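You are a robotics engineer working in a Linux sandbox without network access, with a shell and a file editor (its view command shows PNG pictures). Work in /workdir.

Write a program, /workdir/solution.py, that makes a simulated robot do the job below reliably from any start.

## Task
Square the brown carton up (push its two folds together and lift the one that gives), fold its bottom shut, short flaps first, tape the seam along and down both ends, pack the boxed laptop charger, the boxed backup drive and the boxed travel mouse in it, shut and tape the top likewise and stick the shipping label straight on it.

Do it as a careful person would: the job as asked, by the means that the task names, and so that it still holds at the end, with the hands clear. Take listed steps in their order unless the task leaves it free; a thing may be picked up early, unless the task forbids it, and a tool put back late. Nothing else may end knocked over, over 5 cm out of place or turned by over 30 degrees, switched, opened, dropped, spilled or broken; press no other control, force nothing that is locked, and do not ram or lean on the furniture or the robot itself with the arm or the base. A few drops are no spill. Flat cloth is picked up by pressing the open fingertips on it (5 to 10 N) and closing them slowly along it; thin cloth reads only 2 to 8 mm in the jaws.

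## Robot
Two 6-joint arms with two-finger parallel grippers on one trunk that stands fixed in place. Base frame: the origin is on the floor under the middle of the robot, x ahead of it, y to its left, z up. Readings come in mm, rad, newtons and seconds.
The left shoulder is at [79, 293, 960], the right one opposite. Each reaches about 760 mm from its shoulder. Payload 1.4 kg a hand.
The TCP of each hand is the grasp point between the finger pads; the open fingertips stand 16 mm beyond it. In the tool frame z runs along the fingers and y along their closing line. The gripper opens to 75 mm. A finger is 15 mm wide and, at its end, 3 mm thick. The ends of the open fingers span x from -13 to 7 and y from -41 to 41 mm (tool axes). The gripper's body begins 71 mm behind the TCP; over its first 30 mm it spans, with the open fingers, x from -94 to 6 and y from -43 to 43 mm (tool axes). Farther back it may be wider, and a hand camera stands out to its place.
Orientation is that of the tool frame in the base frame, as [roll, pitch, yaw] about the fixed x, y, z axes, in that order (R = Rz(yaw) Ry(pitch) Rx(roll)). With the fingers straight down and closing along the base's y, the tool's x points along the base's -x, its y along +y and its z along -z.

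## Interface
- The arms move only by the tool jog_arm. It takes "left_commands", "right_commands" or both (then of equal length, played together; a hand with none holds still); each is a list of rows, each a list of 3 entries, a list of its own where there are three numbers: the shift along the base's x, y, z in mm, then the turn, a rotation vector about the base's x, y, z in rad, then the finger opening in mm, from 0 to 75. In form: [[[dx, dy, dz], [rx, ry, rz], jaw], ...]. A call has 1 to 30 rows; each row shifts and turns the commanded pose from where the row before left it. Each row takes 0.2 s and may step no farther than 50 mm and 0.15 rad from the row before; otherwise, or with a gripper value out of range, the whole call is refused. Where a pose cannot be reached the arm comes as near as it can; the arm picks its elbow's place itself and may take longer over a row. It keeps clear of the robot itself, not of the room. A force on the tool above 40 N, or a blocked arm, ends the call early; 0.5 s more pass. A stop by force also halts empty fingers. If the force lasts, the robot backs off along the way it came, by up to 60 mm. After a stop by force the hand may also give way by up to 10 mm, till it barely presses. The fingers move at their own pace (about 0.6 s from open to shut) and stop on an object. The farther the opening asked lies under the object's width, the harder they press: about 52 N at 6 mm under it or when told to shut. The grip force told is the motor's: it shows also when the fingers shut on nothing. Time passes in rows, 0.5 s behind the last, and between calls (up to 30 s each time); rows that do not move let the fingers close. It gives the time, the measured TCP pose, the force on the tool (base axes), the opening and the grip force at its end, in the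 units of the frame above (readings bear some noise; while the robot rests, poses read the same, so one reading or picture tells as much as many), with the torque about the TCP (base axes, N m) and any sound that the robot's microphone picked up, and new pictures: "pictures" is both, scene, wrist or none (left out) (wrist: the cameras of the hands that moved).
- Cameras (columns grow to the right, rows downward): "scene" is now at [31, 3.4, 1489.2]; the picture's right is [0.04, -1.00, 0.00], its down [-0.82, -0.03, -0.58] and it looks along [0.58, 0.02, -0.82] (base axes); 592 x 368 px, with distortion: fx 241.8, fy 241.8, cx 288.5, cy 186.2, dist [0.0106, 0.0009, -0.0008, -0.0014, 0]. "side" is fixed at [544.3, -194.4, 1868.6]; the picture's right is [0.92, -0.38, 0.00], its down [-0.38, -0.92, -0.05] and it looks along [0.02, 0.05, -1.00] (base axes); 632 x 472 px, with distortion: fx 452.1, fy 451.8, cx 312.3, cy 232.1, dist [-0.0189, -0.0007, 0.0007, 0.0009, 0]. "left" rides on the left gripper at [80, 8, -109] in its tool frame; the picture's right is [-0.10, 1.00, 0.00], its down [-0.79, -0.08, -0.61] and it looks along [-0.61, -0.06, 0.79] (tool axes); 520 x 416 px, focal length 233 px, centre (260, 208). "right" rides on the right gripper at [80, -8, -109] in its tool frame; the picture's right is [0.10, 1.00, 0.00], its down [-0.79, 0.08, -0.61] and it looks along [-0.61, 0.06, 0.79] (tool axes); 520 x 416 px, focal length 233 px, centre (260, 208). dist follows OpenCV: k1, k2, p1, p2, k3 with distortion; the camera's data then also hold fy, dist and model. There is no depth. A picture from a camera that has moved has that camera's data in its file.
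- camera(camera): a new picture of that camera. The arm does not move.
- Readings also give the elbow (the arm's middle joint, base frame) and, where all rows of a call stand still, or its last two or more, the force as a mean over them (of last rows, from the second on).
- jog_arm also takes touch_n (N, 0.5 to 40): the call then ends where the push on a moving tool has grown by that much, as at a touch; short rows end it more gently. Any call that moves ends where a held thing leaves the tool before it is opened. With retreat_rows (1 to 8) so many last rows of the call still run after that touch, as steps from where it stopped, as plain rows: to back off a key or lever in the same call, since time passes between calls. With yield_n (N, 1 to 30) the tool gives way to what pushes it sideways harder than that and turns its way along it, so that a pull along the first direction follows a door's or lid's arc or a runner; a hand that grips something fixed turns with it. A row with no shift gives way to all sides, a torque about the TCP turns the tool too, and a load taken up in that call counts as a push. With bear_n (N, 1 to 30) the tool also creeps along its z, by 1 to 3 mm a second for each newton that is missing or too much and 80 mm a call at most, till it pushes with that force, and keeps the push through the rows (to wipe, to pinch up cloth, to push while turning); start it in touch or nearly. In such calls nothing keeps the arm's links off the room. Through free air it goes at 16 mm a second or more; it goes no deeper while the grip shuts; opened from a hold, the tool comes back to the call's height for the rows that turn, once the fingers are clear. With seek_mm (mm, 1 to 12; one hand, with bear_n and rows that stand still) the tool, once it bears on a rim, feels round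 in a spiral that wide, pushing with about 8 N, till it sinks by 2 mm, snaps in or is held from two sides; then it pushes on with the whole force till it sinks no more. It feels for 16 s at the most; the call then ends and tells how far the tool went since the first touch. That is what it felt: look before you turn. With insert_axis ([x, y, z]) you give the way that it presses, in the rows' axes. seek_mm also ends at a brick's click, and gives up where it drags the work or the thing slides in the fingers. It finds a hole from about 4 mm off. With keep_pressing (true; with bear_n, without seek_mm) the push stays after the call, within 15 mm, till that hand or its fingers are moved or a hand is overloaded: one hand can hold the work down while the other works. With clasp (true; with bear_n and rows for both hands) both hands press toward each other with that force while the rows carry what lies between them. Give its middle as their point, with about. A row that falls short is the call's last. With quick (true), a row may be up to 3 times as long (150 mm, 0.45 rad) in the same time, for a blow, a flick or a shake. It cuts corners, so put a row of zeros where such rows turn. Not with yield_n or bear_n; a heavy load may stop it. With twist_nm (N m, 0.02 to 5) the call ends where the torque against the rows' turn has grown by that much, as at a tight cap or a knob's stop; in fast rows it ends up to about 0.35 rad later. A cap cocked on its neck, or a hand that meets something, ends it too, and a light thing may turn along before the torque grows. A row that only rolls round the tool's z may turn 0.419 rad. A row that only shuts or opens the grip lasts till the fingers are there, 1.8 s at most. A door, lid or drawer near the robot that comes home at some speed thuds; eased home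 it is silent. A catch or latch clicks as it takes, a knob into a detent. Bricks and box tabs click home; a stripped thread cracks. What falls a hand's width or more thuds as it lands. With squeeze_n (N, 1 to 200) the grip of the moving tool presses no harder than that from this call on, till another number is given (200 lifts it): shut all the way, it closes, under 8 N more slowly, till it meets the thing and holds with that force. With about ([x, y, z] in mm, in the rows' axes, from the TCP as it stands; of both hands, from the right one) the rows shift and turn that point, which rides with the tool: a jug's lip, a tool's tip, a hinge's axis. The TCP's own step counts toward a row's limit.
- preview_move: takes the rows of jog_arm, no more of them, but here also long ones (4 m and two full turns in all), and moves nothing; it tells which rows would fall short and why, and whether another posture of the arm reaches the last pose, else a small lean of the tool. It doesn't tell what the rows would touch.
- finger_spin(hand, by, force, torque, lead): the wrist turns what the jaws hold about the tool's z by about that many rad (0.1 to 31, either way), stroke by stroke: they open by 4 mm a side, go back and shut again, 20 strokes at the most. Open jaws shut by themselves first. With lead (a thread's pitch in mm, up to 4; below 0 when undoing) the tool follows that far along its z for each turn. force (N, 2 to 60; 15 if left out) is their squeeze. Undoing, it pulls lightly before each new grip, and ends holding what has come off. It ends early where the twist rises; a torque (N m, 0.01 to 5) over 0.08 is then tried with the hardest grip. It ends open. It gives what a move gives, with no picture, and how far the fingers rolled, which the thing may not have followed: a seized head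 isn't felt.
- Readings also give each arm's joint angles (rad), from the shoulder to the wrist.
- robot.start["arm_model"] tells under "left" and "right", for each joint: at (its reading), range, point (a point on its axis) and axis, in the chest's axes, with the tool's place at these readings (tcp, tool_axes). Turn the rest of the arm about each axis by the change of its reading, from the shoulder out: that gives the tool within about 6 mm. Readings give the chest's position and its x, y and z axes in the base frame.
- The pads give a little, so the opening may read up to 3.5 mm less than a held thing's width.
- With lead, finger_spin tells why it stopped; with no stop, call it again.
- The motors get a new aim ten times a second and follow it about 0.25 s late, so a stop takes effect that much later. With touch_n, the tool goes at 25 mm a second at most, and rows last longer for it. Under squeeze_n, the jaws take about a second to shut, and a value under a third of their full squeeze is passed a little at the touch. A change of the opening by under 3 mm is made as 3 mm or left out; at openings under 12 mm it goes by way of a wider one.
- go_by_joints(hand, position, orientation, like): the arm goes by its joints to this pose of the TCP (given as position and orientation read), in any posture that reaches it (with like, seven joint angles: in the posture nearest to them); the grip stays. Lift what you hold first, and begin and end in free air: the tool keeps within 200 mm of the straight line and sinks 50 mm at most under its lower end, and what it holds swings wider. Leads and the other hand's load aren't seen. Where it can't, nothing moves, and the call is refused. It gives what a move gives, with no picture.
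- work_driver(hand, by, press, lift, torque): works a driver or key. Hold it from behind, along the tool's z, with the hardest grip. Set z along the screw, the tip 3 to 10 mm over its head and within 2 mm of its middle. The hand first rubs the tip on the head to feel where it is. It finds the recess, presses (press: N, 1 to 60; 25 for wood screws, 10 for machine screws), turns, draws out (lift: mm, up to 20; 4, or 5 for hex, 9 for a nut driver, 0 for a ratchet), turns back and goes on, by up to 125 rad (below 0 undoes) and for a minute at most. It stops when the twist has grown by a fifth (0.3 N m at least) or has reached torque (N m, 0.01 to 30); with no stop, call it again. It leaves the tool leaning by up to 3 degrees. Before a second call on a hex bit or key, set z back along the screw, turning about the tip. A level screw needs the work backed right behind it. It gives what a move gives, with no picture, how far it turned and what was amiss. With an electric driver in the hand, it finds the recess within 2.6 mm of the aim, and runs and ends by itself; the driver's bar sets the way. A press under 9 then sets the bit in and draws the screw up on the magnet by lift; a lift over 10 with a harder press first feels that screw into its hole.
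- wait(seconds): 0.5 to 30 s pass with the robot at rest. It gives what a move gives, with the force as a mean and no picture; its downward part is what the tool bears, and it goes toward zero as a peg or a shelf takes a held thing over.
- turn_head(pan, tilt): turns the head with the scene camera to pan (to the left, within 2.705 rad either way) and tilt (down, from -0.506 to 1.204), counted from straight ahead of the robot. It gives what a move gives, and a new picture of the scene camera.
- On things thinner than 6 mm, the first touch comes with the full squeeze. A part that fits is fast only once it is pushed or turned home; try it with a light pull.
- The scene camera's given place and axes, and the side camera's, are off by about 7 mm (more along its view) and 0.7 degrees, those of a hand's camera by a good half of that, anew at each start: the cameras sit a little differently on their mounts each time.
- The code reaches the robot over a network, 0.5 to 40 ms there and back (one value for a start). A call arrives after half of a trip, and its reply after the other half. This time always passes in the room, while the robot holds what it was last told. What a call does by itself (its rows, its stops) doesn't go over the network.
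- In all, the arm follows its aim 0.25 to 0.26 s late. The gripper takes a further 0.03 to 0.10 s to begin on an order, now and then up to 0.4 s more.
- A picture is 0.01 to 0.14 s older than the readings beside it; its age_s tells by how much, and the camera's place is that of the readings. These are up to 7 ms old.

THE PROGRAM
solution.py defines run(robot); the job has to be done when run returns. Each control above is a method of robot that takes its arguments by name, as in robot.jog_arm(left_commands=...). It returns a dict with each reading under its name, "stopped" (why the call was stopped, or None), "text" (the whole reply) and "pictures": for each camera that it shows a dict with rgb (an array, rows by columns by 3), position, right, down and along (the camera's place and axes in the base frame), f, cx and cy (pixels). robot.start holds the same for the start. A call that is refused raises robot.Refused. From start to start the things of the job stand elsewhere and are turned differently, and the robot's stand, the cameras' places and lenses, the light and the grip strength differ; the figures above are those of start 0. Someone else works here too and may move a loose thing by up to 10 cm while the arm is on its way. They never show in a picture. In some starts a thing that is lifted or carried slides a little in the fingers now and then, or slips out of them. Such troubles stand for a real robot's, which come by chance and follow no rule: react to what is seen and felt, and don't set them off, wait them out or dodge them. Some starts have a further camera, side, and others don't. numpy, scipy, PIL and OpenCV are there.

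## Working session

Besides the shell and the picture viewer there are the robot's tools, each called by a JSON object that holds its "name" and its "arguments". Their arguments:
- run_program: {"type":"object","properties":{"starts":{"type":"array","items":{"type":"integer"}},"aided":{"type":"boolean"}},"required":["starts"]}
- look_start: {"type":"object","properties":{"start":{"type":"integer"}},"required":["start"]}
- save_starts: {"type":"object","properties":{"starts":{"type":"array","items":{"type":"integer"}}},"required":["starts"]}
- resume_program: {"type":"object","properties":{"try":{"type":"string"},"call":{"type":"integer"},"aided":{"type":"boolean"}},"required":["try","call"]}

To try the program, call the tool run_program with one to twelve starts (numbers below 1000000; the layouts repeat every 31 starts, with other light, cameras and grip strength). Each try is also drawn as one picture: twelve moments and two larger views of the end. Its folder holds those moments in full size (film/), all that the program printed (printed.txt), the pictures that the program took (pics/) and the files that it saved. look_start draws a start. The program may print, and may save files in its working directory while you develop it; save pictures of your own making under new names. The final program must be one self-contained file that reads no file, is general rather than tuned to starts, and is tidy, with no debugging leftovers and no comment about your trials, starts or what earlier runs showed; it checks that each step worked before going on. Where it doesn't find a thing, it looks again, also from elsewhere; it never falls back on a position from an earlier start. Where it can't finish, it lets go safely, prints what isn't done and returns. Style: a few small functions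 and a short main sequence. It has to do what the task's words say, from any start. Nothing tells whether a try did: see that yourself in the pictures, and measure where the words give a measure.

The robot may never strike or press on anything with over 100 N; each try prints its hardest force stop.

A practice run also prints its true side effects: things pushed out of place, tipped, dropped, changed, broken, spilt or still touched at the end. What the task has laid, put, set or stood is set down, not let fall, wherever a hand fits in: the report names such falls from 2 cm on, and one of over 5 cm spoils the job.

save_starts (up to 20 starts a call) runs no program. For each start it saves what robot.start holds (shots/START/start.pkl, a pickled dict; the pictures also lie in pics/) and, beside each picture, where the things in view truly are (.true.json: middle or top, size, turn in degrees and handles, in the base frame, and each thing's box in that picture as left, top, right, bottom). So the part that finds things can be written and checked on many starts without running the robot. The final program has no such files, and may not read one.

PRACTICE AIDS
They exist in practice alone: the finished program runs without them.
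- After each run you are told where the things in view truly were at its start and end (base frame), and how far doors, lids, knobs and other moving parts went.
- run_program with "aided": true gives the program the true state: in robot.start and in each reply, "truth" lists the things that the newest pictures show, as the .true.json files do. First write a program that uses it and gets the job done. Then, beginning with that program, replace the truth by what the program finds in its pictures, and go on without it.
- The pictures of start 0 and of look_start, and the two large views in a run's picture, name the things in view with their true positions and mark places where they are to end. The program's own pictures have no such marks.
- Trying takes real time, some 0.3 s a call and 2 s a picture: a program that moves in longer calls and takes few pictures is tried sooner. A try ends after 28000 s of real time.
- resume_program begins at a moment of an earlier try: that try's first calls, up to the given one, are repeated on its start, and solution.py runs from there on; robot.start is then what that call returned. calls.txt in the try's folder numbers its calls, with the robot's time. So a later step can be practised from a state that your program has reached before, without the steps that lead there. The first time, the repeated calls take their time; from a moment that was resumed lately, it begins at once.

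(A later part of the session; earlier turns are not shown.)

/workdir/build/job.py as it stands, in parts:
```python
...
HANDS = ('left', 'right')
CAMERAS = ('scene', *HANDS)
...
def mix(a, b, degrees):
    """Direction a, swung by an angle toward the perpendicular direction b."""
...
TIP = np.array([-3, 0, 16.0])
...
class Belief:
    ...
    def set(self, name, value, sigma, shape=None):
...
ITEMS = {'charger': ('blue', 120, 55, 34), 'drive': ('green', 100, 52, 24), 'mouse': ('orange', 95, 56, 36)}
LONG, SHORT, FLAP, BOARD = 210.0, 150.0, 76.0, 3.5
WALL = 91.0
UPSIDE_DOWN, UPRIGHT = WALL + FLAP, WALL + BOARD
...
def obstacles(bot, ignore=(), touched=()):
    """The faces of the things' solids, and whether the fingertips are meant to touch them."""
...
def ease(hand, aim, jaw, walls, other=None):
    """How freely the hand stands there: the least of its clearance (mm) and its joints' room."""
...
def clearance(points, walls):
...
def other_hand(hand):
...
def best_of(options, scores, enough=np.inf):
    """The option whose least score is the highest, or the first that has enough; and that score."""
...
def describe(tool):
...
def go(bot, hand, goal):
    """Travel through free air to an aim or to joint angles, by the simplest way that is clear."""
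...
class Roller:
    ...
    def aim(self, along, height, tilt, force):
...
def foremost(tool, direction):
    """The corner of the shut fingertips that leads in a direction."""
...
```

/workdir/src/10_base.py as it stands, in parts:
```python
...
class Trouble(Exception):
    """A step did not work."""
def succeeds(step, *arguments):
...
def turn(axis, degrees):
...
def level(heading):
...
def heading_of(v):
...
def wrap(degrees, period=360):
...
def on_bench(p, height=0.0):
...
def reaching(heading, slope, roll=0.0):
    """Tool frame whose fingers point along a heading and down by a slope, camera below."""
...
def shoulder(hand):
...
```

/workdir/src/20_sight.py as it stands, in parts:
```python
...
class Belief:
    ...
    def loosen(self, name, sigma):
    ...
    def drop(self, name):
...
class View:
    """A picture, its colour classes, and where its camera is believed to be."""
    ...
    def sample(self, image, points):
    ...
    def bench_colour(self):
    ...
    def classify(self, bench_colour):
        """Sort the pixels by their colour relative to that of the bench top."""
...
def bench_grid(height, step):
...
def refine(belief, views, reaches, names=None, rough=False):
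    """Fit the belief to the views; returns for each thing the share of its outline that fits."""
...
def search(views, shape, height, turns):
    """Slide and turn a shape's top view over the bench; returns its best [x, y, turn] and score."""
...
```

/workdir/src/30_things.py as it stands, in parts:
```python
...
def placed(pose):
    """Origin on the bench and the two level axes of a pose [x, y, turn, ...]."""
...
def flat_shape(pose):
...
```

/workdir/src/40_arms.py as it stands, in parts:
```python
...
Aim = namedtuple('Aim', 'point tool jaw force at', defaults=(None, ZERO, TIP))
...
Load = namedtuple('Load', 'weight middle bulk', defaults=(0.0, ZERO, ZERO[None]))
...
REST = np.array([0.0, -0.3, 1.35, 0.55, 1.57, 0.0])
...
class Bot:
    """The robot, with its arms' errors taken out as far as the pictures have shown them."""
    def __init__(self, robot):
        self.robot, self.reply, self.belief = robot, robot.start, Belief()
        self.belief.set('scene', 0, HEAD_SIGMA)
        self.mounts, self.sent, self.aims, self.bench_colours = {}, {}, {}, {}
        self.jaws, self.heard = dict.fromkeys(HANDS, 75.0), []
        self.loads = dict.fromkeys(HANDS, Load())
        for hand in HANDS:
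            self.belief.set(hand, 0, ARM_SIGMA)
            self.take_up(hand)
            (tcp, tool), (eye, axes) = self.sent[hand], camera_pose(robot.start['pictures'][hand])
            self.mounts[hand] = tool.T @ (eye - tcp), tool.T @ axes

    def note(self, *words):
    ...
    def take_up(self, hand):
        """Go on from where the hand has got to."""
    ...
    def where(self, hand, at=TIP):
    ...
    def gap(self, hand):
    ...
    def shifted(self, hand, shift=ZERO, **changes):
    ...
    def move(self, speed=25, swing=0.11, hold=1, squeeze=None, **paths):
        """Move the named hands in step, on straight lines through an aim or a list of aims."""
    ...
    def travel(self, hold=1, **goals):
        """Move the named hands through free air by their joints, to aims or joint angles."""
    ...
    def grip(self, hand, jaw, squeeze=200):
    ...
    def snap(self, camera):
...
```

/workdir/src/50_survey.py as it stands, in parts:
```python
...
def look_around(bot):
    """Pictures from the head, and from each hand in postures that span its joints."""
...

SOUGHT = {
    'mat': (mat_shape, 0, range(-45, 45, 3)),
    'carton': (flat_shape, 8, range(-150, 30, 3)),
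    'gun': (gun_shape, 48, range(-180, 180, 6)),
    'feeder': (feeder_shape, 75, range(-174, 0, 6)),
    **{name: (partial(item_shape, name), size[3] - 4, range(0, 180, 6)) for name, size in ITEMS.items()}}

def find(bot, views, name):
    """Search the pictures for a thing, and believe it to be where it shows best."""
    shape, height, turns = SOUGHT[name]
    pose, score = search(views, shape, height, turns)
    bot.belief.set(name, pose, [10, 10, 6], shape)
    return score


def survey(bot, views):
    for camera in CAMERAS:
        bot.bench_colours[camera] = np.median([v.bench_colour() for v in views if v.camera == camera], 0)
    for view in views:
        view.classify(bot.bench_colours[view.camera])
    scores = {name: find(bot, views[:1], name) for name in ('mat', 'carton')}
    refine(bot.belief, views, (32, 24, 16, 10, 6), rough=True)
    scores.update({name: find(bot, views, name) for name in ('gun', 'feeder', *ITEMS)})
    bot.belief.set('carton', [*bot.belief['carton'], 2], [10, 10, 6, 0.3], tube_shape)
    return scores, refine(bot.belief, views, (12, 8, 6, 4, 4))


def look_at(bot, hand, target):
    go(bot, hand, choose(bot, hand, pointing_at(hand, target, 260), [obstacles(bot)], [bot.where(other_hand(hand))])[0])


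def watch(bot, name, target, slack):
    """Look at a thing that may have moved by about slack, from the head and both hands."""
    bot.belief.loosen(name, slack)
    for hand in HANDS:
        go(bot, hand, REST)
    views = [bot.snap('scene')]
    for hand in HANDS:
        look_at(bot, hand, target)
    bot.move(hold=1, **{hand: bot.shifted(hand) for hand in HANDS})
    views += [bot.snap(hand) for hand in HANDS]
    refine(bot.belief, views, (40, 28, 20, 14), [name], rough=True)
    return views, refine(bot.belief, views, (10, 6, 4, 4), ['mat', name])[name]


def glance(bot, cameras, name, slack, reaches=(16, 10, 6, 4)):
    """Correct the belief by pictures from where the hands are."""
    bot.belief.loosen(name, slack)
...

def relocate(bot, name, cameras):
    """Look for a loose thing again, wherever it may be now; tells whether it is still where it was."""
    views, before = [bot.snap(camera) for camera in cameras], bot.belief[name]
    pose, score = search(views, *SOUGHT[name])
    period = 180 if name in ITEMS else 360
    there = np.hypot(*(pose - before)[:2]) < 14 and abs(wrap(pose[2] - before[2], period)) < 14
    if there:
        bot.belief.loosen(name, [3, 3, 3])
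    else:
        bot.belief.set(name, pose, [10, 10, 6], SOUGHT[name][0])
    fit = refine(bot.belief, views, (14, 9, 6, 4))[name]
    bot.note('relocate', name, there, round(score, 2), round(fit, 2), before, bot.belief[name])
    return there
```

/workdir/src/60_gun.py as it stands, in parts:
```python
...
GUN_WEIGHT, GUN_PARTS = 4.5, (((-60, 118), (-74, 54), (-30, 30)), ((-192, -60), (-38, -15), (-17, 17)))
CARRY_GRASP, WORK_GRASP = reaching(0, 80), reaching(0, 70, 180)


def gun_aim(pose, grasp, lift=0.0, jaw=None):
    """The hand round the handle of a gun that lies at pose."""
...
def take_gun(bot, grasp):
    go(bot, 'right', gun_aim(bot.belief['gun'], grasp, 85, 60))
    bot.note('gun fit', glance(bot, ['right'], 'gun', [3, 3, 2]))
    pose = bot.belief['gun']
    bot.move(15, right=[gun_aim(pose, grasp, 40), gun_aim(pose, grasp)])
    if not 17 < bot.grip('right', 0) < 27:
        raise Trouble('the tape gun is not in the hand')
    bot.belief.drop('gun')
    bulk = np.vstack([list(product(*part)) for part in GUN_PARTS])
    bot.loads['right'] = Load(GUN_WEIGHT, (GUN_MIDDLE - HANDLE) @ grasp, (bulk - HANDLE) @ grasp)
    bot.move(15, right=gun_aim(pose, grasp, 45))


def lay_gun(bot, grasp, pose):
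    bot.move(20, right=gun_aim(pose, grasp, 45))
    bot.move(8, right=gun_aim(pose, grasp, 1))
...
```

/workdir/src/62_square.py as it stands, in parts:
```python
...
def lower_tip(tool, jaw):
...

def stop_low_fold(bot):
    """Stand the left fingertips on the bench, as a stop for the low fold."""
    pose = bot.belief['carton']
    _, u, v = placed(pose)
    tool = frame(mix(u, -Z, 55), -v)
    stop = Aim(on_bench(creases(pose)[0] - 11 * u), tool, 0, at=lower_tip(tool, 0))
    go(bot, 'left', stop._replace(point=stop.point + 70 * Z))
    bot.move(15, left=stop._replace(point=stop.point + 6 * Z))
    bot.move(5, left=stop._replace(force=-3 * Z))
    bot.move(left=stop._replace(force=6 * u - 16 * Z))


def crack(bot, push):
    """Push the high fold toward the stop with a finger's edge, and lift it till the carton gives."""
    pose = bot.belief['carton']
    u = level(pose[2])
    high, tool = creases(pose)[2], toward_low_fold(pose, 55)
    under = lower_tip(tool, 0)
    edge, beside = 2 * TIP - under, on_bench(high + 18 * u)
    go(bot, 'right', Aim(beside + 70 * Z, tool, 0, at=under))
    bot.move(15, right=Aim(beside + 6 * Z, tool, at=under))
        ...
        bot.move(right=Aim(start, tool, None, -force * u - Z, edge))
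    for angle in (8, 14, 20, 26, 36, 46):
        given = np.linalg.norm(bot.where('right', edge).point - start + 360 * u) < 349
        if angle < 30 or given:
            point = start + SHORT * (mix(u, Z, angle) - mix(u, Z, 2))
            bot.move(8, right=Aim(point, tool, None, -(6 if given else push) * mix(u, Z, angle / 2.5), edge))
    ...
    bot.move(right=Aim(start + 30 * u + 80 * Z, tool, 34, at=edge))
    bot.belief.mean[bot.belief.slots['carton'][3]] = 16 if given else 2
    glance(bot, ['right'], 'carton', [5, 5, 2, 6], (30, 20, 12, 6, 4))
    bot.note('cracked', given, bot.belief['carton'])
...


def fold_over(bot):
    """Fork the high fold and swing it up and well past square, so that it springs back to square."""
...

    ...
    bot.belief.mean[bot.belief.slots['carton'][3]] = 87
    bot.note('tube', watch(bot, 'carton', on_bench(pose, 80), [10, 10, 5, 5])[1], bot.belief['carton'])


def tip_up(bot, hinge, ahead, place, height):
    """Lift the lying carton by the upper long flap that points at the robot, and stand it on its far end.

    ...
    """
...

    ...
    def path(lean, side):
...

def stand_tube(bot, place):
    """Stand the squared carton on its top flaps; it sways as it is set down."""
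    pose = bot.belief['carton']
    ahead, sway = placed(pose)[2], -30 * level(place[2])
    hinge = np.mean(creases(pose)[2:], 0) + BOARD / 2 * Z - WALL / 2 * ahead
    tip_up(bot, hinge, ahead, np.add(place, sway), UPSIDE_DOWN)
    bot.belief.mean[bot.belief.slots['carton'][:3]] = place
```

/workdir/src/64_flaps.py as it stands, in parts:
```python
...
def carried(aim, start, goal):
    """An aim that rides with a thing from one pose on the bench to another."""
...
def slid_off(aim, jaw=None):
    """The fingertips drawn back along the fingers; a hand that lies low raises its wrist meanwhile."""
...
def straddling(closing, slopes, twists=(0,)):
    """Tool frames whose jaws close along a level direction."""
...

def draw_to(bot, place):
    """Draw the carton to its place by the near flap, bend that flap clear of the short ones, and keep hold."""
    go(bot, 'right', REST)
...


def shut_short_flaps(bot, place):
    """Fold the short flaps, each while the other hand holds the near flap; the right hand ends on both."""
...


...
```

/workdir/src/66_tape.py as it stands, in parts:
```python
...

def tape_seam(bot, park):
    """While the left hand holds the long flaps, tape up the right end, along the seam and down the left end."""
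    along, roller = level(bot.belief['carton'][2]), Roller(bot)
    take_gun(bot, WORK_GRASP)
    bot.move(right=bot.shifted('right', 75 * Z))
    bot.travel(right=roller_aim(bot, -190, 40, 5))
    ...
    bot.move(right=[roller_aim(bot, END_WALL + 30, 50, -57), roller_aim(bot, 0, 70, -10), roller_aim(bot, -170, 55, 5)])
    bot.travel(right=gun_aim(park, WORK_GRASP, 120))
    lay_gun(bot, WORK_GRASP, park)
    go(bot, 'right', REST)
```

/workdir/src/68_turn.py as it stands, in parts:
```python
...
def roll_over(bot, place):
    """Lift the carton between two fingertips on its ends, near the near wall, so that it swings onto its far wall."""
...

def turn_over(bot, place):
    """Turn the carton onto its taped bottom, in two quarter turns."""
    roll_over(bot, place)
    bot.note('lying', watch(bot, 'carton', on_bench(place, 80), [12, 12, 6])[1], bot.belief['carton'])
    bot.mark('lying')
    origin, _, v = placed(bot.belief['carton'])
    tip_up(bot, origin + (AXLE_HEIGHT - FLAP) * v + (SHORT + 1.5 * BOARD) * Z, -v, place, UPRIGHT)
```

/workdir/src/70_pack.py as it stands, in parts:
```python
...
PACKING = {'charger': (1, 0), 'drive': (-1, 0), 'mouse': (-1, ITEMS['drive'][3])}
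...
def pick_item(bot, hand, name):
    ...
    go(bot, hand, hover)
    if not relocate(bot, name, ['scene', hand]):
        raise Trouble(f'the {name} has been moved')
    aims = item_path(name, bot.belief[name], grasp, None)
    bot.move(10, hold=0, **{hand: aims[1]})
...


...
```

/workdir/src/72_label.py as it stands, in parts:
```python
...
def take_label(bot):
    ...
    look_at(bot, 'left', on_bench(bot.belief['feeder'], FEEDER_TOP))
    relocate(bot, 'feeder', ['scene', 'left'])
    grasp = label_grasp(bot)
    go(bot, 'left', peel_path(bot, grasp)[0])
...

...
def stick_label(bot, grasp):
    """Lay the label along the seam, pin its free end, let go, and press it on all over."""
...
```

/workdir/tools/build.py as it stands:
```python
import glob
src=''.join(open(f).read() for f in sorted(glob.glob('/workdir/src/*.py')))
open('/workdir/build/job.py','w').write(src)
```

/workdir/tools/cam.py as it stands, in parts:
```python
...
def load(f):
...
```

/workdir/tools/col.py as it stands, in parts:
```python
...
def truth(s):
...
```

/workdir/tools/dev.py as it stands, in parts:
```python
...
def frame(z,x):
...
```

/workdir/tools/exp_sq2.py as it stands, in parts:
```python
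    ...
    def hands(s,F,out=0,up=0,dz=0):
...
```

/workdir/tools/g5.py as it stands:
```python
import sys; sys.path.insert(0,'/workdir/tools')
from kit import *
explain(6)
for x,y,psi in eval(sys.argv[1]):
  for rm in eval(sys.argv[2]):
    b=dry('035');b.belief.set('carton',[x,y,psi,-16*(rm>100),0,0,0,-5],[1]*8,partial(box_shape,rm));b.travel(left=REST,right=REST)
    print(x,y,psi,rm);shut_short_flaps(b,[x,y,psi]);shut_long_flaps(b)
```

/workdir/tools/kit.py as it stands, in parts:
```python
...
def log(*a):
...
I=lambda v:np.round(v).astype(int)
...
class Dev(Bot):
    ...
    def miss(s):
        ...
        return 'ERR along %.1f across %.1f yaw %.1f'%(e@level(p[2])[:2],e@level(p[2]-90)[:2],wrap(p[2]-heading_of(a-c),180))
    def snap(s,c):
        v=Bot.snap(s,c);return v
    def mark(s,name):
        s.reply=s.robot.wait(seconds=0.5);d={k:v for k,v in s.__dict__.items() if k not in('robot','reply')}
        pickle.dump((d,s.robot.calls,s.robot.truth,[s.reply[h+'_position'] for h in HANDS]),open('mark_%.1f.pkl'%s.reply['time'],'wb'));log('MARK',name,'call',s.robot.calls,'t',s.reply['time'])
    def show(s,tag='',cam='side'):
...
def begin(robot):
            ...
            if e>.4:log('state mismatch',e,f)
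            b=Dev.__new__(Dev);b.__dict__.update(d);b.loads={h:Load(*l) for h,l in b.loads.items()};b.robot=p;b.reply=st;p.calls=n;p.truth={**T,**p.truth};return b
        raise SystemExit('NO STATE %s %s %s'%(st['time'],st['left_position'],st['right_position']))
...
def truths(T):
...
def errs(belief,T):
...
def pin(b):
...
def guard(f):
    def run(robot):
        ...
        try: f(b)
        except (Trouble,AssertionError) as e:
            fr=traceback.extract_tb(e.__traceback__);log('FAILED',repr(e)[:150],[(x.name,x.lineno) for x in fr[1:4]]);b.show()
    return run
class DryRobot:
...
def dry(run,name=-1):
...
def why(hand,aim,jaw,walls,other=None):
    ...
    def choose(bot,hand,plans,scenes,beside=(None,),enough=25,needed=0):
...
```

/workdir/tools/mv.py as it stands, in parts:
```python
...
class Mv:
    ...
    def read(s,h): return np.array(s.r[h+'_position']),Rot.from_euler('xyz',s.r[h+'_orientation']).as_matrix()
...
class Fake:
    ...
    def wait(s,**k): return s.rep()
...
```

```bash
cd /workdir && python3 - <<'EOF'
p='src/50_survey.py';s=open(p).read()
a=s.index('def find(bot, views, name):');e=s.index('def look_at(')
s=s[:a]+'''def find(bot, views, name):
    """Search the pictures for a thing, and believe it to be where it shows best; tells whether it does show."""
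    pose, score = search(views, *SOUGHT[name])
    bot.note('find', name, pose, round(score, 2))
    if score > FOUND:
        bot.belief.set(name, pose, [10, 10, 6], SOUGHT[name][0])
    return score > FOUND


def front_edge(view):
    """The inward normal and the offset of the bench's front edge."""
    grid = bench_grid(0, 5)[18:80, 80:210]
    votes = sum(view.sample(view.masks[colour], grid) for colour in ('bench', 'mat', 'card')).ravel() - 0.5
    options = []
    for heading in range(-60, 61):
        depths = grid.reshape(-1, 3) @ level(heading)
        order = np.argsort(-depths)
        sums = np.cumsum(votes[order])
        options.append((sums.max(), heading, depths[order][sums.argmax()]))
    _, heading, offset = max(options)
    return level(heading), offset + 9


def inboard(bot, pose, margin):
    """The pose, moved ahead if need be to lie a margin behind the bench's edge."""
    normal, offset = bot.edge
    return pose + max(0, offset + margin - on_bench(pose) @ normal) / normal[0] * X


def survey(bot):
    views = look_around(bot)
    for camera in CAMERAS:
        bot.bench_colours[camera] = np.median([v.bench_colour() for v in views if v.camera == camera], 0)
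    for view in views:
        view.classify(bot.bench_colours[view.camera])
    if not any([find(bot, views[:1], name) for name in ('mat', 'carton')]):
        raise Trouble('the bench is not in sight')
    refine(bot.belief, views, (32, 24, 16, 10, 6), rough=True)
    missing = [name for name in SOUGHT if name not in bot.belief.slots and not find(bot, views, name)]
    bot.note({k: round(float(v), 2) for k, v in refine(bot.belief, views, (12, 8, 6, 4, 4)).items()})
    bot.edge = front_edge(views[0])
    bot.note('edge', round(heading_of(bot.edge[0])), round(bot.edge[1]), 'errs', bot.errs())
    for name in missing:
        seek(bot, name)


def seek(bot, name, hands=HANDS):
    """Look for a loose thing from the head, and from the free hands over one part of the bench after another."""
    near = on_bench(bot.belief[name] if name in bot.belief.slots else bot.where(hands[0]).point)
    spots = [near] + [on_bench((480, y)) for y in (-500, -170, 160)]
    for hand in hands:
        go(bot, hand, REST)
    views = [bot.snap('scene')]
    for spot in spots:
        hand = min(hands, key=lambda hand: np.linalg.norm(spot - shoulder(hand)))
        if succeeds(look_at, bot, hand, spot):
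            views.append(bot.snap(hand))
            go(bot, hand, REST)
        if find(bot, views, name):
            refine(bot.belief, views, (14, 9, 6, 4), {'mat', name})
            return
    raise Trouble(f'the {name} is not to be found')


'''+s[e:]
a=s.index('def relocate(')
s=s[:a]+'''def confirm(bot, name, hand):
    """Make sure that a loose thing is still where it was, and correct the belief."""
    views, before = [bot.snap(camera) for camera in ('scene', hand)], bot.belief[name]
    pose, score = search(views, *SOUGHT[name])
    bot.note('confirm', name, round(score, 2), before, pose)
    if np.hypot(*(pose - before)[:2]) > 18 or abs(wrap(pose[2] - before[2], 180)) > 14:
        raise Trouble(f'the {name} has been moved')
    bot.belief.loosen(name, [4, 4, 3])
    bot.note('fit', round(refine(bot.belief, views, (14, 9, 6, 4))[name], 2), bot.belief[name])


def let_go(bot, hand):
    """Lower what the hand holds till it rests, open the fingers, and draw back."""
    bot.take_up(hand)
    if bot.loads[hand].weight and bot.gap(hand) > 8:
        for _ in range(40):
            if (not succeeds(partial(bot.move, 5, **{hand: bot.shifted(hand, -15 * Z)}))
                    or bot.where(hand).point[2] > bot.aims[hand].point[2] + 14):
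                break
    bot.loads[hand] = Load()
    bot.take_up(hand)
    bot.grip(hand, min(75, bot.gap(hand) + 15))
    succeeds(partial(bot.move, 15, **{hand: slid_off(bot.shifted(hand, 15 * Z))}))


def persist(bot, name, hands, step, *arguments, tries=4):
    """Do a step with a loose thing; after a trouble let go, look for the thing, and try again."""
    for _ in range(tries - 1):
        try:
            return step(bot, *arguments)
        except Trouble as trouble:
            bot.note('RETRY', name, trouble)
            for hand in hands:
                let_go(bot, hand)
            seek(bot, name, hands)
    return step(bot, *arguments)
'''
s=s.replace("SOUGHT = {","FOUND = 0.15\nSOUGHT = {")
open(p,'w').write(s)

p='src/60_gun.py';s=open(p).read()
s=s.replace('''CARRY_GRASP, WORK_GRASP = reaching(0, 80), reaching(0, 70, 180)
''','''CARRY_GRASPS, WORK_GRASP = [reaching(0, slope) for slope in (80, 70, 60, 90)], reaching(0, 70, 180)
PARKING = np.array([425, -605, 32])
''')
s=s.replace('''    bot.note('gun fit', glance(bot, ['right'], 'gun', [3, 3, 2]))
''','''    confirm(bot, 'gun', 'right')
''')
s=s.replace('''    bot.move(15, right=gun_aim(pose, grasp, 45))


def lay_gun''','''    bot.move(15, right=gun_aim(pose, grasp, 45))
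    bot.homes.setdefault('gun', pose)


def lay_gun''')
s+='''

def move_gun(bot, goal):
    """Carry the gun to a pose, unless it lies there."""
    start = bot.belief['gun']
    if np.linalg.norm(np.r_[goal[:2] - start[:2], 2 * wrap(goal[2] - start[2])]) < 25:
        return
    plans = ([gun_aim(pose, grasp, lift, 60) for pose in (start, goal) for lift in (0, 85)] for grasp in CARRY_GRASPS)
    grasp = turn(Z, -start[2]) @ choose(bot, 'right', plans, [obstacles(bot, ['gun'])], enough=10)[0].tool
    take_gun(bot, grasp)
    go(bot, 'right', gun_aim(goal, grasp, 60))
    lay_gun(bot, grasp, goal)


def park_gun(bot):
    """Lay the gun out of the carton's way, turned so that the hand can take it to work with it."""
    move_gun(bot, inboard(bot, PARKING, 85))


def fetch_gun(bot):
    park_gun(bot)
    take_gun(bot, WORK_GRASP)


def return_gun(bot):
    move_gun(bot, bot.homes['gun'])
    confirm(bot, 'gun', 'right')
    go(bot, 'right', REST)
'''
open(p,'w').write(s)

open('src/61_slide.py','w').write('''

# ---------------------------------------------------------------- sliding the flat carton within reach

FLAT_PLACE, FLAT_HALF, GYRATION = np.array([450, -128, -91]), ((LONG + SHORT) / 2 + 2, WALL / 2 + FLAP), 130.0


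def flat_middle(pose):
    return on_bench(pose) + SHORT / 2 * level(pose[2])


def astray(pose):
    return np.linalg.norm(np.r_[flat_middle(pose) - flat_middle(FLAT_PLACE), 3.5 * wrap(pose[2] - FLAT_PLACE[2])])


def slid(pose, side, lever, distance):
    """The flat carton's pose once it has been pushed on one of its sides, off the middle by a lever."""
    spin = -np.degrees(lever * distance / GYRATION ** 2)
    middle = flat_middle(pose) + distance * np.sinc(spin / 360) * level(pose[2] + 90 * side + spin / 2)
    return np.r_[(middle - SHORT / 2 * level(pose[2] + spin))[:2], pose[2] + spin]


def stroke_paths(pose, side, lever, distance):
    """Ways for the open fingertips to skim over the bench and push the flat carton's edge."""
    inward, along = level(pose[2] + 90 * side), level(pose[2] + 90 * side + 90)
    edge = flat_middle(pose) - FLAT_HALF[side % 2] * inward + lever * along
    poses = [slid(pose, side, lever, share * distance) for share in (0, 0.33, 0.67, 1)]
    for tool in straddling(along, (90, 105, 80, 120, 60, 130, 50)):
        if tool[:, 0] @ inward > 0 or tool[:, 2] @ inward > -0.1:
            touch = Aim(edge + 3.5 * Z, tool, 75, at=TIP - 10 * X * np.sign(tool[2, 0] - 0.01 * inward @ tool[:, 0]))
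            clear = [touch._replace(point=touch.point - back * inward + up * Z) for back, up in ((55, 50), (45, 8), (25, 0))]
            yield clear + [carried(touch, pose, there) for there in poses] + [carried(clear[0], pose, poses[-1])]


def plan_stroke(bot):
    """The hand, its aims and the outcome of the best push that is free to be made."""
    pose, walls = bot.belief['carton'], obstacles(bot, ['carton'])
    pushes = [(side, share * (FLAT_HALF[1 - side % 2] - 48), distance) for side in range(4)
              for share in np.linspace(-1, 1, 9) for distance in (12, 20, 30, 45, 60, 80, 100)]
    for push in sorted(pushes, key=lambda push: astray(slid(pose, *push)))[:80]:
        corners = np.vstack([solid.corners for share in (0.5, 1)
                             for solid in flat_shape(slid(pose, *push[:2], share * push[2]))])
        if clearance(corners, walls) > 8:
            for hand in HANDS[::-1]:
                aims, least = best_of(stroke_paths(pose, *push), lambda aims: (ease(hand, aim, 75, walls) for aim in aims), 14)
                if least > 6:
                    bot.note('push', np.round(push), hand, describe(aims[0].tool), round(least), slid(pose, *push))
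                    return hand, aims, slid(pose, *push)
    raise Trouble('there is no room to slide the carton')


def slide_flat(bot):
    """Push the flat carton about till both hands can reach its folds."""
    for _ in range(10):
        if astray(bot.belief['carton']) < 22:
            return
        hand, aims, outcome = plan_stroke(bot)
        go(bot, other_hand(hand), REST)
        go(bot, hand, aims[0])
        confirm(bot, 'carton', hand)
        bot.move(12, hold=0, **{hand: aims[1:3]})
        bot.move(7, **{hand: aims[3:-1]})
        bot.move(15, **{hand: aims[-1]})
        views = [bot.snap(hand)]
        go(bot, hand, REST)
        views.append(bot.snap('scene'))
        find(bot, views, 'carton')
        bot.note('slid', refine(bot.belief, views, (14, 9, 6, 4))['carton'], bot.belief['carton'], bot.errs())
    raise Trouble('the flat carton does not come to its place')
''')
s=open('src/61_slide.py').read().replace("hand, aims, outcome = plan_stroke(bot)","hand, aims = plan_stroke(bot)").replace("return hand, aims, slid(pose, *push)","return hand, aims").replace("The hand, its aims and the outcome of the best push","The hand and its aims for the best push")
open('src/61_slide.py','w').write(s)

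p='src/62_square.py';s=open(p).read()
a=s.index('def stop_low_fold');e=s.index('def crack')
s=s[:a]+'''def stop_path(pose, place, off):
    _, u, v = placed(pose)
    tool = frame(mix(mix(u, v, off), -Z, 55), -v)
    foot = on_bench(pose) - (LONG / 2 + 11 + abs(off) / 6) * u + place * v
    return [Aim(foot + up * Z, tool, 0, at=lower_tip(tool, 0)) for up in (70, 6, 0)]


def stop_low_fold(bot):
    """Stand the left fingertips on the bench, as a stop for the low fold."""
    go(bot, 'right', REST)
    before = bot.belief['carton']
    aims = choose(bot, 'left', (stop_path(before, place, off) for off in (0, 15, 30) for place in (0, -15, 15, -30, 30)),
                  [obstacles(bot, ['carton'])], enough=10)
    go(bot, 'left', aims[0])
    confirm(bot, 'carton', 'left')
    _, low, stop = (carried(aim, before, bot.belief['carton']) for aim in aims)
    bot.move(15, left=low)
    bot.move(5, left=stop._replace(force=-3 * Z))
    bot.move(left=stop._replace(force=6 * level(before[2]) - 16 * Z))


'''+s[e:]
s=s.replace('''    pose = bot.belief['carton']
    u = level(pose[2])
    high, tool''','''    pose = [*bot.belief['carton'][:3], 2]
    u = level(pose[2])
    high, tool''')
s=s.replace('''    bot.belief.mean[bot.belief.slots['carton'][3]] = 16 if given else 2
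''','''    bot.belief.set('carton', [*pose[:3], 16 if given else 2], [1] * 4, tube_shape)
''')
s=s.replace('''def tip_up(''','''def open_fold(bot):
    slide_flat(bot)
    stop_low_fold(bot)
    if not any(crack(bot, push) for push in (15, 22, 28)):
        raise Trouble('the carton does not give')


def square_up(bot):
    persist(bot, 'gun', ['right'], park_gun)
    persist(bot, 'carton', HANDS, open_fold)
    fold_over(bot)


def tip_up(''')
s=s.replace('''def stand_tube(bot, place):
    """Stand the squared carton on its top flaps; it sways as it is set down."""
    pose = bot.belief['carton']''','''def work_place(bot):
    return inboard(bot, np.array([462, -170, 132]), 120)


def watch_carton(bot, slack):
    bot.note('watch', round(watch(bot, 'carton', on_bench(bot.belief['carton'], 90), slack), 2), bot.belief['carton'], bot.miss())


def stand_tube(bot):
    """Stand the squared carton on its top flaps; it sways as it is set down."""
    pose, place = bot.belief['carton'], work_place(bot)''')
s=s.replace('''    tip_up(bot, hinge, ahead, np.add(place, sway), UPSIDE_DOWN)
    bot.belief.mean[bot.belief.slots['carton'][:3]] = place''','''    tip_up(bot, hinge, ahead, place + sway, UPSIDE_DOWN)
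    bot.belief.mean[bot.belief.slots['carton'][:3]] = place
    watch_carton(bot, [15, 15, 8, 8, 5, 5, 5, 10])''')
s=s.replace('''    bot.note('tube', watch(bot, 'carton', on_bench(pose, 80), [10, 10, 5, 5])[1], bot.belief['carton'])''','''    watch_carton(bot, [10, 10, 5, 5])''')
open(p,'w').write(s)

p='src/50_survey.py';s=open(p).read()
s=s.replace("    return views, refine(bot.belief, views, (10, 6, 4, 4), ['mat', name])[name]","    return refine(bot.belief, views, (10, 6, 4, 4), ['mat', name])[name]")
s=s.replace("{'mat', name})","['mat', name])").replace("for name in SOUGHT if name not in","for name in SOUGHT if name not in")
open(p,'w').write(s)

p='src/64_flaps.py';s=open(p).read()
s=s.replace('def shut_short_flaps(bot, place):','def shut_short_flaps(bot):').replace('    draw_to(bot, place)\n','    draw_to(bot, work_place(bot))\n')
open(p,'w').write(s)

p='src/66_tape.py';s=open(p).read()
s=s.replace('def tape_seam(bot, park):','def tape_seam(bot):').replace('''    take_gun(bot, WORK_GRASP)
    bot.move(right=bot.shifted''','''    persist(bot, 'gun', ['right'], fetch_gun)
    bot.move(right=bot.shifted''').replace('''    bot.travel(right=gun_aim(park, WORK_GRASP, 120))''','''    park = inboard(bot, PARKING, 85)
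    bot.travel(right=gun_aim(park, WORK_GRASP, 120))''').replace('''    lay_gun(bot, WORK_GRASP, park)
    go(bot, 'right', REST)''','''    lay_gun(bot, WORK_GRASP, park)
    watch_carton(bot, [8, 8, 4, 1, 1, 1, 1, 1])''')
open(p,'w').write(s)

p='src/68_turn.py';s=open(p).read()
s=s.replace('''def turn_over(bot, place):
    """Turn the carton onto its taped bottom, in two quarter turns."""
    roll_over(bot, place)
    bot.note('lying', watch(bot, 'carton', on_bench(place, 80), [12, 12, 6])[1], bot.belief['carton'])
''','''def turn_over(bot):
    """Turn the carton onto its taped bottom, in two quarter turns."""
    place = work_place(bot)
    roll_over(bot, place)
    watch_carton(bot, [12, 12, 6])
''').replace("-v, place, UPRIGHT)","-v, place, UPRIGHT)\n    watch_carton(bot, [15, 15, 8, 1, 5, 5, 5, 10])")
open(p,'w').write(s)

p='src/70_pack.py';s=open(p).read()
s=s.replace('''    if not relocate(bot, name, ['scene', hand]):
        raise Trouble(f'the {name} has been moved')
''','''    confirm(bot, name, hand)
''')
s+='''

def pack_all(bot):
    for name in PACKING:
        persist(bot, name, HANDS, pack, name)
    watch_carton(bot, [8, 8, 4, 1, 4, 4, 4, 4])
'''
open(p,'w').write(s)

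p='src/72_label.py';s=open(p).read()
s=s.replace("    relocate(bot, 'feeder', ['scene', 'left'])\n","    confirm(bot, 'feeder', 'left')\n")
s+='''

def label_carton(bot):
    stick_label(bot, persist(bot, 'feeder', ['left'], take_label))
'''
open(p,'w').write(s)

p='src/40_arms.py';s=open(p).read()
s=s.replace("self.jaws, self.heard = dict.fromkeys(HANDS, 75.0), []","self.jaws, self.heard, self.homes, self.edge = dict.fromkeys(HANDS, 75.0), [], {}, None")
open(p,'w').write(s)

open('src/90_main.py','w').write('''

# ---------------------------------------------------------------- the job

STEPS = [('find the things', survey),
         ('square the carton up', square_up),
         ('stand it bottom up', stand_tube),
         ('fold the short bottom flaps', shut_short_flaps),
         ('fold the long bottom flaps', shut_long_flaps),
         ('tape the bottom', tape_seam),
         ('turn the carton over', turn_over),
         ('pack it', pack_all),
         ('fold the short top flaps', shut_short_flaps),
         ('fold the long top flaps', shut_long_flaps),
         ('tape the top', tape_seam),
         ('stick the label on', label_carton),
         ('put the tape gun back', lambda bot: persist(bot, 'gun', ['right'], return_gun))]


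def run(robot):
    bot = Bot(robot)
    for done, (_, step) in enumerate(STEPS):
        try:
            step(bot)
        except Trouble as trouble:
            for hand in HANDS:
                succeeds(let_go, bot, hand)
            print(f'Stopped: {trouble}. Not done:', ', '.join(words for words, _ in STEPS[done:]))
            return
''')

p='tools/kit.py';s=open(p).read()
s=s.replace("    def snap(s,c):\n","    def errs(s): return errs(s.belief,{k:v for k,v in s.robot.truth.items()})\n    def snap(s,c):\n")
s=s.replace("b.robot=p;b.reply=st;","b.__dict__.setdefault('homes',{});b.robot=p;b.reply=st;")
s+='''
def steps(b,first=0,last=99):
    for k,(w,f) in list(enumerate(STEPS))[first:last+1]:
        f(b);b.show('done %d'%k);b.mark('%d %s'%(k,w))
'''
s=s.replace("def mark(s,name):\n        s.reply=s.robot.wait(seconds=0.5)","def mark(s,name):\n        s.reply=s.robot.wait(seconds=0.5)")
open(p,'w').write(s)
EOF
python3 tools/build.py
cat > tools/g9.py <<'EOF'
import sys; sys.path.insert(0,'/workdir/tools')
from kit import *
L=pickle.load(open('/workdir/tools/layouts.pkl','rb'))
for k in range(31):
    st=pickle.load(open(f'/workdir/shots/{k}/start.pkl','rb'));v=View('scene',st['pictures']['scene']);v.classify(v.bench_colour());n,o=front_edge(v)
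    b=dry('035');b.belief.drop('gun');b.belief.set('gun',PARKING,[1]*3,gun_shape)
    for n_ in(*ITEMS,'feeder'):b.belief.set(n_,L[k][n_],[1]*3,SOUGHT[n_][0])
    T=L[k]['T'];t=truths(T if isinstance(T,dict) else {a['name']:a for a in T})
    p=t['carton'] if 'carton' in t else search([v],*SOUGHT['carton'])[0];o_=[];p0=p;t0=time.time()
    try:
      for _ in range(10):
        if astray(p)<22:break
        b.belief.set('carton',p,[1]*3,flat_shape);N=[];b.note=lambda *a:N.append(a);plan_stroke(b);p=N[-1][-1];o_.append('%s%s'%(N[-1][2][0],I(N[-1][1])))
      b.belief.set('carton',p,[1]*3,flat_shape)
      e=best_of((stop_path(p, place, off) for off in (0, 15, 30) for place in (0, -15, 15, -30, 30)),lambda P:(ease('left',a,0,obstacles(b,['carton'])) for a in P),10)[1]
    except Trouble as x: o_.append('FAIL');e=0
    print(k,'edge',round(heading_of(n)),round(o),I(p0),*o_,I(p),'stop',round(e),'%.0fs'%(time.time()-t0))
EOF
python3 tools/g9.py | sed -E 's/ +/ /g; s/\[ /[/g' | cut -c1-200
```

```text
0 edge 0 324 [526 -158 -86] r[3 34 80] r[2 -37 30] [455 -127 -91] stop 6 0s
1 edge 0 284 [450 -115 -90] [450 -115 -90] stop 10 0s
2 edge 0 294 [477 -145 -115] r[3 -134 60] r[2 37 12] FAIL [386 -114 -89] stop 0 2s
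3 edge 0 299 [465 -90 -64] r[3 67 80] r[0 74 30] r[2 37 12] r[0 0 12] r[2 0 12] r[0 0 12] r[2 0 12] r[0 0 12] r[2 0 12] r[0 0 12] [425 -136 -91] stop 10 4s
4 edge 0 244 [406 -187 -10] r[2 74 100] r[3 134 80] r[0 74 45] r[2 74 45] r[2 -37 12] r[0 -55 12] r[2 55 12] r[0 -55 12] r[2 55 12] r[0 -55 12] [334 -133 -90] stop 10 9s
5 edge 0 269 [475 -130 -114] r[3 -134 30] r[2 -74 12] r[0 18 12] r[2 -74 12] r[0 18 20] r[2 -74 12] r[0 37 12] r[2 -74 12] r[0 37 12] r[0 18 12] [420 -135 -94] stop 10 8s
6 edge 0 314 [500 -93 -79] r[3 34 80] r[0 18 30] [435 -131 -90] stop 10 0s
7 edge 0 289 [408 -149 -79] r[2 74 30] r[0 55 12] r[2 55 12] r[0 18 12] r[2 -18 12] r[0 18 12] r[2 -18 12] r[0 18 12] r[2 -18 12] r[0 18 12] [421 -130 -92] stop 10 5s
8 edge -1 335 [465 -145 -102] r[2 -74 30] [460 -114 -95] stop 7 0s
9 edge 0 324 [480 -138 -53] r[3 0 60] r[2 74 60] r[3 134 30] l[0 18 20] r[2 74 20] r[2 74 12] l[0 -18 20] r[2 37 12] r[0 -18 20] r[2 37 12] [421 -119 -91] stop 10 5s
10 edge 0 244 [447 -160 -64] r[3 134 45] r[2 74 30] [438 -135 -92] stop 10 0s
11 edge -1 312 [485 -160 -90] r[3 0 30] r[2 18 12] [456 -148 -91] stop 10 0s
12 edge 0 319 [476 -158 -77] r[3 100 45] r[2 -18 30] [450 -130 -90] stop 10 0s
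13 edge 1 247 [460 -160 -132] r[3 -134 30] r[2 -37 45] FAIL [434 -89 -113] stop 0 1s
14 edge 0 329 [484 -190 -74] r[2 74 45] r[3 67 30] r[2 0 12] [470 -132 -92] stop 10 0s
15 edge -1 321 [450 -175 -90] r[2 0 45] [450 -130 -90] stop 10 0s
16 edge -2 339 [500 -165 -90] r[3 0 45] r[2 0 30] [455 -135 -90] stop 10 0s
17 edge -1 322 [495 -190 -72] r[2 74 60] r[3 34 60] [452 -127 -94] stop 9 0s
18 edge 1 272 [431 -255 -8] r[1 134 100] FAIL [510 -121 -53] stop 0 1s
19 edge 0 294 [423 -173 -24] r[1 134 60] r[2 74 30] FAIL [472 -68 -59] stop 0 1s
20 edge -1 292 [447 -81 -96] r[0 -37 45] [437 -126 -90] stop 10 0s
21 edge 0 334 [500 -165 -90] r[3 0 45] r[2 0 30] [455 -135 -90] stop 10 0s
22 edge -44 195 [415 -105 -138] r[1 0 60] r[3 -134 80] r[0 -74 45] r[2 37 12] r[0 -55 12] r[2 55 12] r[0 -55 12] r[2 55 12] r[0 -55 12] r[2 55 12] [329 -118 -92] stop 10 11s
23 edge 0 324 [533 -122 -98] r[3 0 80] r[3 -134 12] r[0 74 12] r[2 -74 12] r[0 74 12] r[2 -74 12] r[0 74 12] r[2 -74 12] r[0 74 12] r[2 -74 12] [435 -109 -93] stop 10 6s
24 edge -2 328 [480 -115 -90] r[3 0 30] [450 -115 -90] stop 10 0s
25 edge 0 339 [555 -195 -114] r[3 -34 100] r[2 -74 30] [441 -128 -95] stop -1 0s
26 edge -1 334 [518 -107 -97] r[3 -34 60] r[0 0 30] [449 -133 -90] stop 10 0s
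27 edge 0 319 [500 -115 -90] r[3 0 45] [455 -115 -90] stop 10 0s
28 edge -1 286 [450 -103 5] r[1 134 60] FAIL [464 -9 -22] stop 0 1s
29 edge 0 319 [525 -211 -75] r[2 37 80] r[2 37 12] r[3 67 60] r[3 -100 20] [454 -112 -93] stop 2 2s
30 edge 0 289 [448 -223 -86] r[2 18 80] [452 -143 -91] stop 10 0s
```

```bash
cd /workdir && cat > /tmp/t.py <<'EOF'
import sys; sys.path.insert(0,'/workdir/tools')
from kit import *
for pose,push in(([410,-130,-90],(1,0,40)),([410,-130,-90],(1,60,40)),([464,-9,-22],(3,67,60)),([464,-9,-22],(2,74,60)),([510,-121,-53],(3,100,60))):
  for h in HANDS[::-1]:
    print(pose,push,h)
    r=[(min(why(h,a,75,[])+(k,) for k,a in enumerate(P)),describe(P[0].tool)) for P in stroke_paths(np.array(pose,float),*push)]
    for x in sorted(r)[::-1][:2]:print('    %.0f'%x[0][0],*x[0][1:],x[1])
EOF
python3 /tmp/t.py
```

```text
[410, -130, -90] (1, 0, 40) right
    0 [  86    0 -124]~w2 2 (0, 90, 0)
    -15 [  86    0 -124]~w2 2 (0, 80, 0)
[410, -130, -90] (1, 0, 40) left
    -32 [-84  58 -88]~w2 1 (0, 80, 180)
    -32 [-90  20 -71]~w2 1 (0, 90, 180)
[410, -130, -90] (1, 60, 40) right
    0 [  86    0 -124]~w2 2 (0, 90, 0)
    -15 [  86    0 -124]~w2 2 (0, 80, 0)
[410, -130, -90] (1, 60, 40) left
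    0 [  86    0 -124]~w2 2 (0, 90, 0)
    -15 [  86    0 -124]~w2 2 (0, 80, 0)
[464, -9, -22] (3, 67, 60) right
    -87 room[ 30  84  14  49  67 -31] 0 (68, 50, 0)
    -123 room[ 31  82  14  59  73 -33] 0 (68, 60, 0)
[464, -9, -22] (3, 67, 60) left
    -122 room[ 32  83  14  80 130  85] 7 (68, 50, 0)
    -125 room[ 29  82  14  81 120  83] 7 (68, 60, 0)
[464, -9, -22] (2, 74, 60) right
    -34 room[ 13  83  14  49 112  28] 0 (-22, 50, 0)
    -72 room[ 11  82  14  59 106  30] 0 (-22, 60, 0)
[464, -9, -22] (2, 74, 60) left
    -174 room[ 38  85  14  43 100  12] 0 (-22, 50, 0)
    -216 room[37 84 14 54 98 13] 0 (-22, 60, 0)
[510, -121, -53] (3, 100, 60) right
    -65 room[  9  84  14  46  72 -22] 0 (37, 50, 0)
    -105 room[ 10  82  14  57  77 -24] 0 (37, 60, 0)
[510, -121, -53] (3, 100, 60) left
    -261 room[ 38  84  14  70 128  71] 0 (37, 50, 0)
    -273 room[ 36  83  14  73 119  71] 0 (37, 60, 0)
```

```bash
cd /workdir && python3 - <<'EOF'
p='src/61_slide.py';s=open(p).read()
a=s.index('def stroke_paths');e=s.index('def slide_flat')
s=s[:a]+'''def stroke_paths(hand, pose, side, lever, distance):
    """Ways for the fingertips, open or shut, to skim over the bench and push the flat carton's edge."""
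    inward, along = level(pose[2] + 90 * side), level(pose[2] + 90 * side + 90)
    edge = flat_middle(pose) - FLAT_HALF[side % 2] * inward + lever * along
    poses = [slid(pose, side, lever, share * distance) for share in (0, 0.33, 0.67, 1)]
    straight = heading_of(edge - shoulder(hand))
    hands = [(tool, 75) for tool in straddling(along, (90, 105, 80, 120, 60, 130, 50))]
    hands += [(reaching(straight + off, slope, roll), 0) for slope in (85, 65, 45) for off in (0, 35, -35) for roll in (0, 90, -90)]
    for tool, jaw in hands:
        if tool[:, 0] @ inward > -0.4 or tool[:, 2] @ inward > -0.1:
            touch = Aim(edge + 3.5 * Z, tool, jaw, at=foremost(tool, 0.3 * inward - Z))
            clear = [touch._replace(point=touch.point - back * inward + up * Z) for back, up in ((36, 50), (36, 7), (22, 0))]
            yield clear + [carried(touch, pose, there) for there in poses] + [carried(clear[0], pose, poses[-1])]


def plan_stroke(bot):
    """The hand and its aims for the best push that is free to be made."""
    pose, walls = bot.belief['carton'], obstacles(bot, ['carton'])
    pushes = [(side, share * (FLAT_HALF[1 - side % 2] - 48), distance) for side in range(4)
              for share in np.linspace(-1, 1, 9) for distance in (12, 20, 32, 48, 70)]
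    for push in sorted(pushes, key=lambda push: astray(slid(pose, *push)))[:80]:
        corners = np.vstack([solid.corners for share in (0.5, 1)
                             for solid in flat_shape(slid(pose, *push[:2], share * push[2]))])
        for hand in HANDS[::-1] if clearance(corners, walls) > 8 else ():
            aims, least = best_of(stroke_paths(hand, pose, *push), lambda aims: (ease(hand, aim, aim.jaw, walls) for aim in aims), 9)
            if least > 4:
                bot.note('push', np.round(push), hand, aims[0].jaw, describe(aims[0].tool), round(least), slid(pose, *push))
                return hand, aims
    raise Trouble('there is no room to slide the carton')


'''+s[e:]
open(p,'w').write(s)
EOF
sed -i "s/o_.append('%s%s'%(N\[-1\]\[2\]\[0\],I(N\[-1\]\[1\])))/o_.append('%s%s%s'%(N[-1][2][0],'.'*(N[-1][3]==0),I(N[-1][1])))/" tools/g9.py; python3 tools/build.py; python3 tools/g9.py | sed -E 's/ +/ /g; s/\[ /[/g; s/edge [-0-9]+ [0-9]+//' | cut -c1-200
```

```text
0  [526 -158 -86] r[3 34 70] r[2 -37 32] [462 -126 -90] stop 5 0s
1  [450 -115 -90] [450 -115 -90] stop 10 0s
2  [477 -145 -115] r.[1 -134 32] r[3 -67 32] [448 -144 -93] stop -4 0s
3  [465 -90 -64] r[3 100 70] r[0 18 32] [431 -131 -90] stop 10 0s
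4  [406 -187 -10] r.[3 134 70] r.[1 134 70] r[3 100 48] r[2 0 32] [461 -125 -90] stop -1 0s
5  [475 -130 -114] r.[1 -134 32] r[3 -67 32] [446 -130 -92] stop 10 0s
6  [500 -93 -79] r[3 34 70] r[0 37 32] [447 -132 -91] stop 10 0s
7  [408 -149 -79] r.[1 100 32] [454 -145 -90] stop 10 0s
8  [465 -145 -102] r[2 -74 32] [459 -112 -94] stop 5 0s
9  [480 -138 -53] r.[3 134 70] r[2 74 20] [459 -128 -90] stop 10 0s
10  [447 -160 -64] r[3 134 48] r[2 55 32] [435 -133 -92] stop 10 0s
11  [485 -160 -90] r[3 0 32] r[2 18 12] [454 -148 -91] stop 10 0s
12  [476 -158 -77] r[3 100 48] r[2 -18 32] [448 -128 -91] stop 10 0s
13  [460 -160 -132] r.[1 -67 70] r[3 -134 48] r[2 -18 32] r.[1 -34 20] [443 -136 -90] stop 8 1s
14  [484 -190 -74] r[2 74 48] r[3 0 70] r.[1 34 20] [444 -144 -88] stop 10 0s
15  [450 -175 -90] r[2 0 48] [450 -127 -90] stop 10 0s
16  [500 -165 -90] r[3 0 48] r[2 0 32] [452 -133 -90] stop 10 0s
17  [495 -190 -72] r[2 74 70] r[3 0 48] [458 -118 -89] stop 4 0s
18  [431 -255 -8] r[1 134 70] r.[3 134 70] r[2 74 48] r[3 100 20] [446 -120 -90] stop 10 0s
19  [423 -173 -24] r.[3 134 70] r[2 74 70] r.[0 74 32] r.[1 134 20] [445 -148 -90] stop 10 0s
20  [447 -81 -96] r[0 -37 48] [437 -129 -90] stop 10 0s
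21  [500 -165 -90] r[3 0 48] r[2 0 32] [452 -133 -90] stop 10 0s
22  [415 -105 -138] r.[1 0 70] r.[3 -134 70] r[0 -74 32] r[2 -74 20] r[0 -55 20] r[0 18 12] r[2 37 12] r[2 0 12] r[0 -37 12] r[2 37 12] [345 -115 -92] stop 10 18s
23  [533 -122 -98] r[3 -34 70] [453 -116 -90] stop 10 0s
24  [480 -115 -90] r[3 0 32] [448 -115 -90] stop 10 0s
25  [555 -195 -114] r.[3 -100 70] r[2 0 48] [457 -126 -90] stop -5 0s
26  [518 -107 -97] r[3 -34 70] r[0 18 20] [440 -123 -90] stop 10 0s
27  [500 -115 -90] r[3 0 48] [452 -115 -90] stop 10 0s
28  [450 -103 5] r.[3 100 70] r.[3 134 70] r[3 134 70] r[2 55 48] r.[1 0 32] [445 -128 -91] stop 10 0s
29  [525 -211 -75] r[2 55 70] r[3 0 70] r[3 67 12] [453 -142 -91] stop 10 0s
30  [448 -223 -86] r[2 18 70] r[2 -37 20] [448 -133 -88] stop 10 0s
```

```bash
cd /workdir && python3 - <<'EOF'
p='src/61_slide.py';s=open(p).read()
s=s.replace('''FLAT_PLACE, FLAT_HALF, GYRATION = np.array([450, -128, -91]), ((LONG + SHORT) / 2 + 2, WALL / 2 + FLAP), 130.0
''','''FLAT_PLACES = np.array([[450, -128, -91], [445, -150, -92], [438, -172, -93]])
FLAT_HALF, GYRATION = ((LONG + SHORT) / 2 + 2, WALL / 2 + FLAP), 130.0
''')
s=s.replace('''def astray(pose):
    return np.linalg.norm(np.r_[flat_middle(pose) - flat_middle(FLAT_PLACE), 3.5 * wrap(pose[2] - FLAT_PLACE[2])])''','''def astray(pose, goal):
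    return np.linalg.norm(np.r_[flat_middle(pose) - flat_middle(goal), 3.5 * wrap(pose[2] - goal[2])])''')
s=s.replace('def plan_stroke(bot):','def plan_stroke(bot, goal):').replace('astray(slid(pose, *push)))','astray(slid(pose, *push), goal))')
s=s.replace('''    for _ in range(10):
        if astray(bot.belief['carton']) < 22:''','''    walls = obstacles(bot, ['carton'])
    goal = best_of(FLAT_PLACES, lambda place: [max(ease('left', aims[-1], 0, walls) for aims in stop_paths(place + 14 * Y))], 8)[0]
    for _ in range(10):
        if astray(bot.belief['carton'], goal) < 22:''').replace('hand, aims = plan_stroke(bot)','hand, aims = plan_stroke(bot, goal)')
open(p,'w').write(s)
p='src/62_square.py';s=open(p).read()
a=s.index('def stop_path');e=s.index('def stop_low_fold')
s=s[:a]+'''def stop_paths(pose):
    _, u, v = placed(pose)
    for off, place in product((0, 15, 30), (0, -15, 15, -30, 30)):
        tool = frame(mix(mix(u, v, off), -Z, 55), -v)
        foot = on_bench(pose) - (LONG / 2 + 11 + off / 6) * u + place * v
        yield [Aim(foot + up * Z, tool, 0, at=lower_tip(tool, 0)) for up in (70, 6, 0)]


'''+s[e:]
s=s.replace('''(stop_path(before, place, off) for off in (0, 15, 30) for place in (0, -15, 15, -30, 30)),
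                  [obstacles''','''stop_paths(before), [obstacles''')
open(p,'w').write(s)
p='tools/kit.py';s=open(p).read()
s=s.replace("        f(b);b.show('done %d'%k)","        f(b)\n        if k==0 and b.robot.truth: pin(b)\n        b.show('done %d'%k)")
s=s.replace("except (Trouble,AssertionError) as e:\n            fr=traceback.extract_tb(e.__traceback__);log('FAILED',repr(e)[:150],[(x.name,x.lineno) for x in fr[1:4]]);b.show()","except Exception as e:\n            fr=traceback.extract_tb(e.__traceback__);log('FAILED',repr(e)[:150],[(x.name,x.lineno) for x in fr[2:8]]);b.show()")
open(p,'w').write(s)
EOF
sed -i 's/shut_short_flaps(b,\[x,y,psi\])/job.work_place=lambda b:np.array([x,y,psi]);shut_short_flaps(b)/' tools/g5.py
tools/sol <<'EOF'
steps(b)
EOF
cat > tools/sm <<'EOF'
#!/bin/bash
# summary of a batch: tools/sm 107 [regex]
for d in /workdir/runs/$1_*; do echo "== $(basename $d) $(grep MARK $d/log.txt | tail -1 | cut -c6-)"; grep -E "${2:-FAILED|RETRY|TROUBLE}" $d/log.txt | sed -E 's/ +/ /g; s/\[ /[/g; s/\.0([], ])/\1/g' | cut -c1-${3:-230}; done
EOF
chmod +x tools/sm
```

```text
(no output)
```

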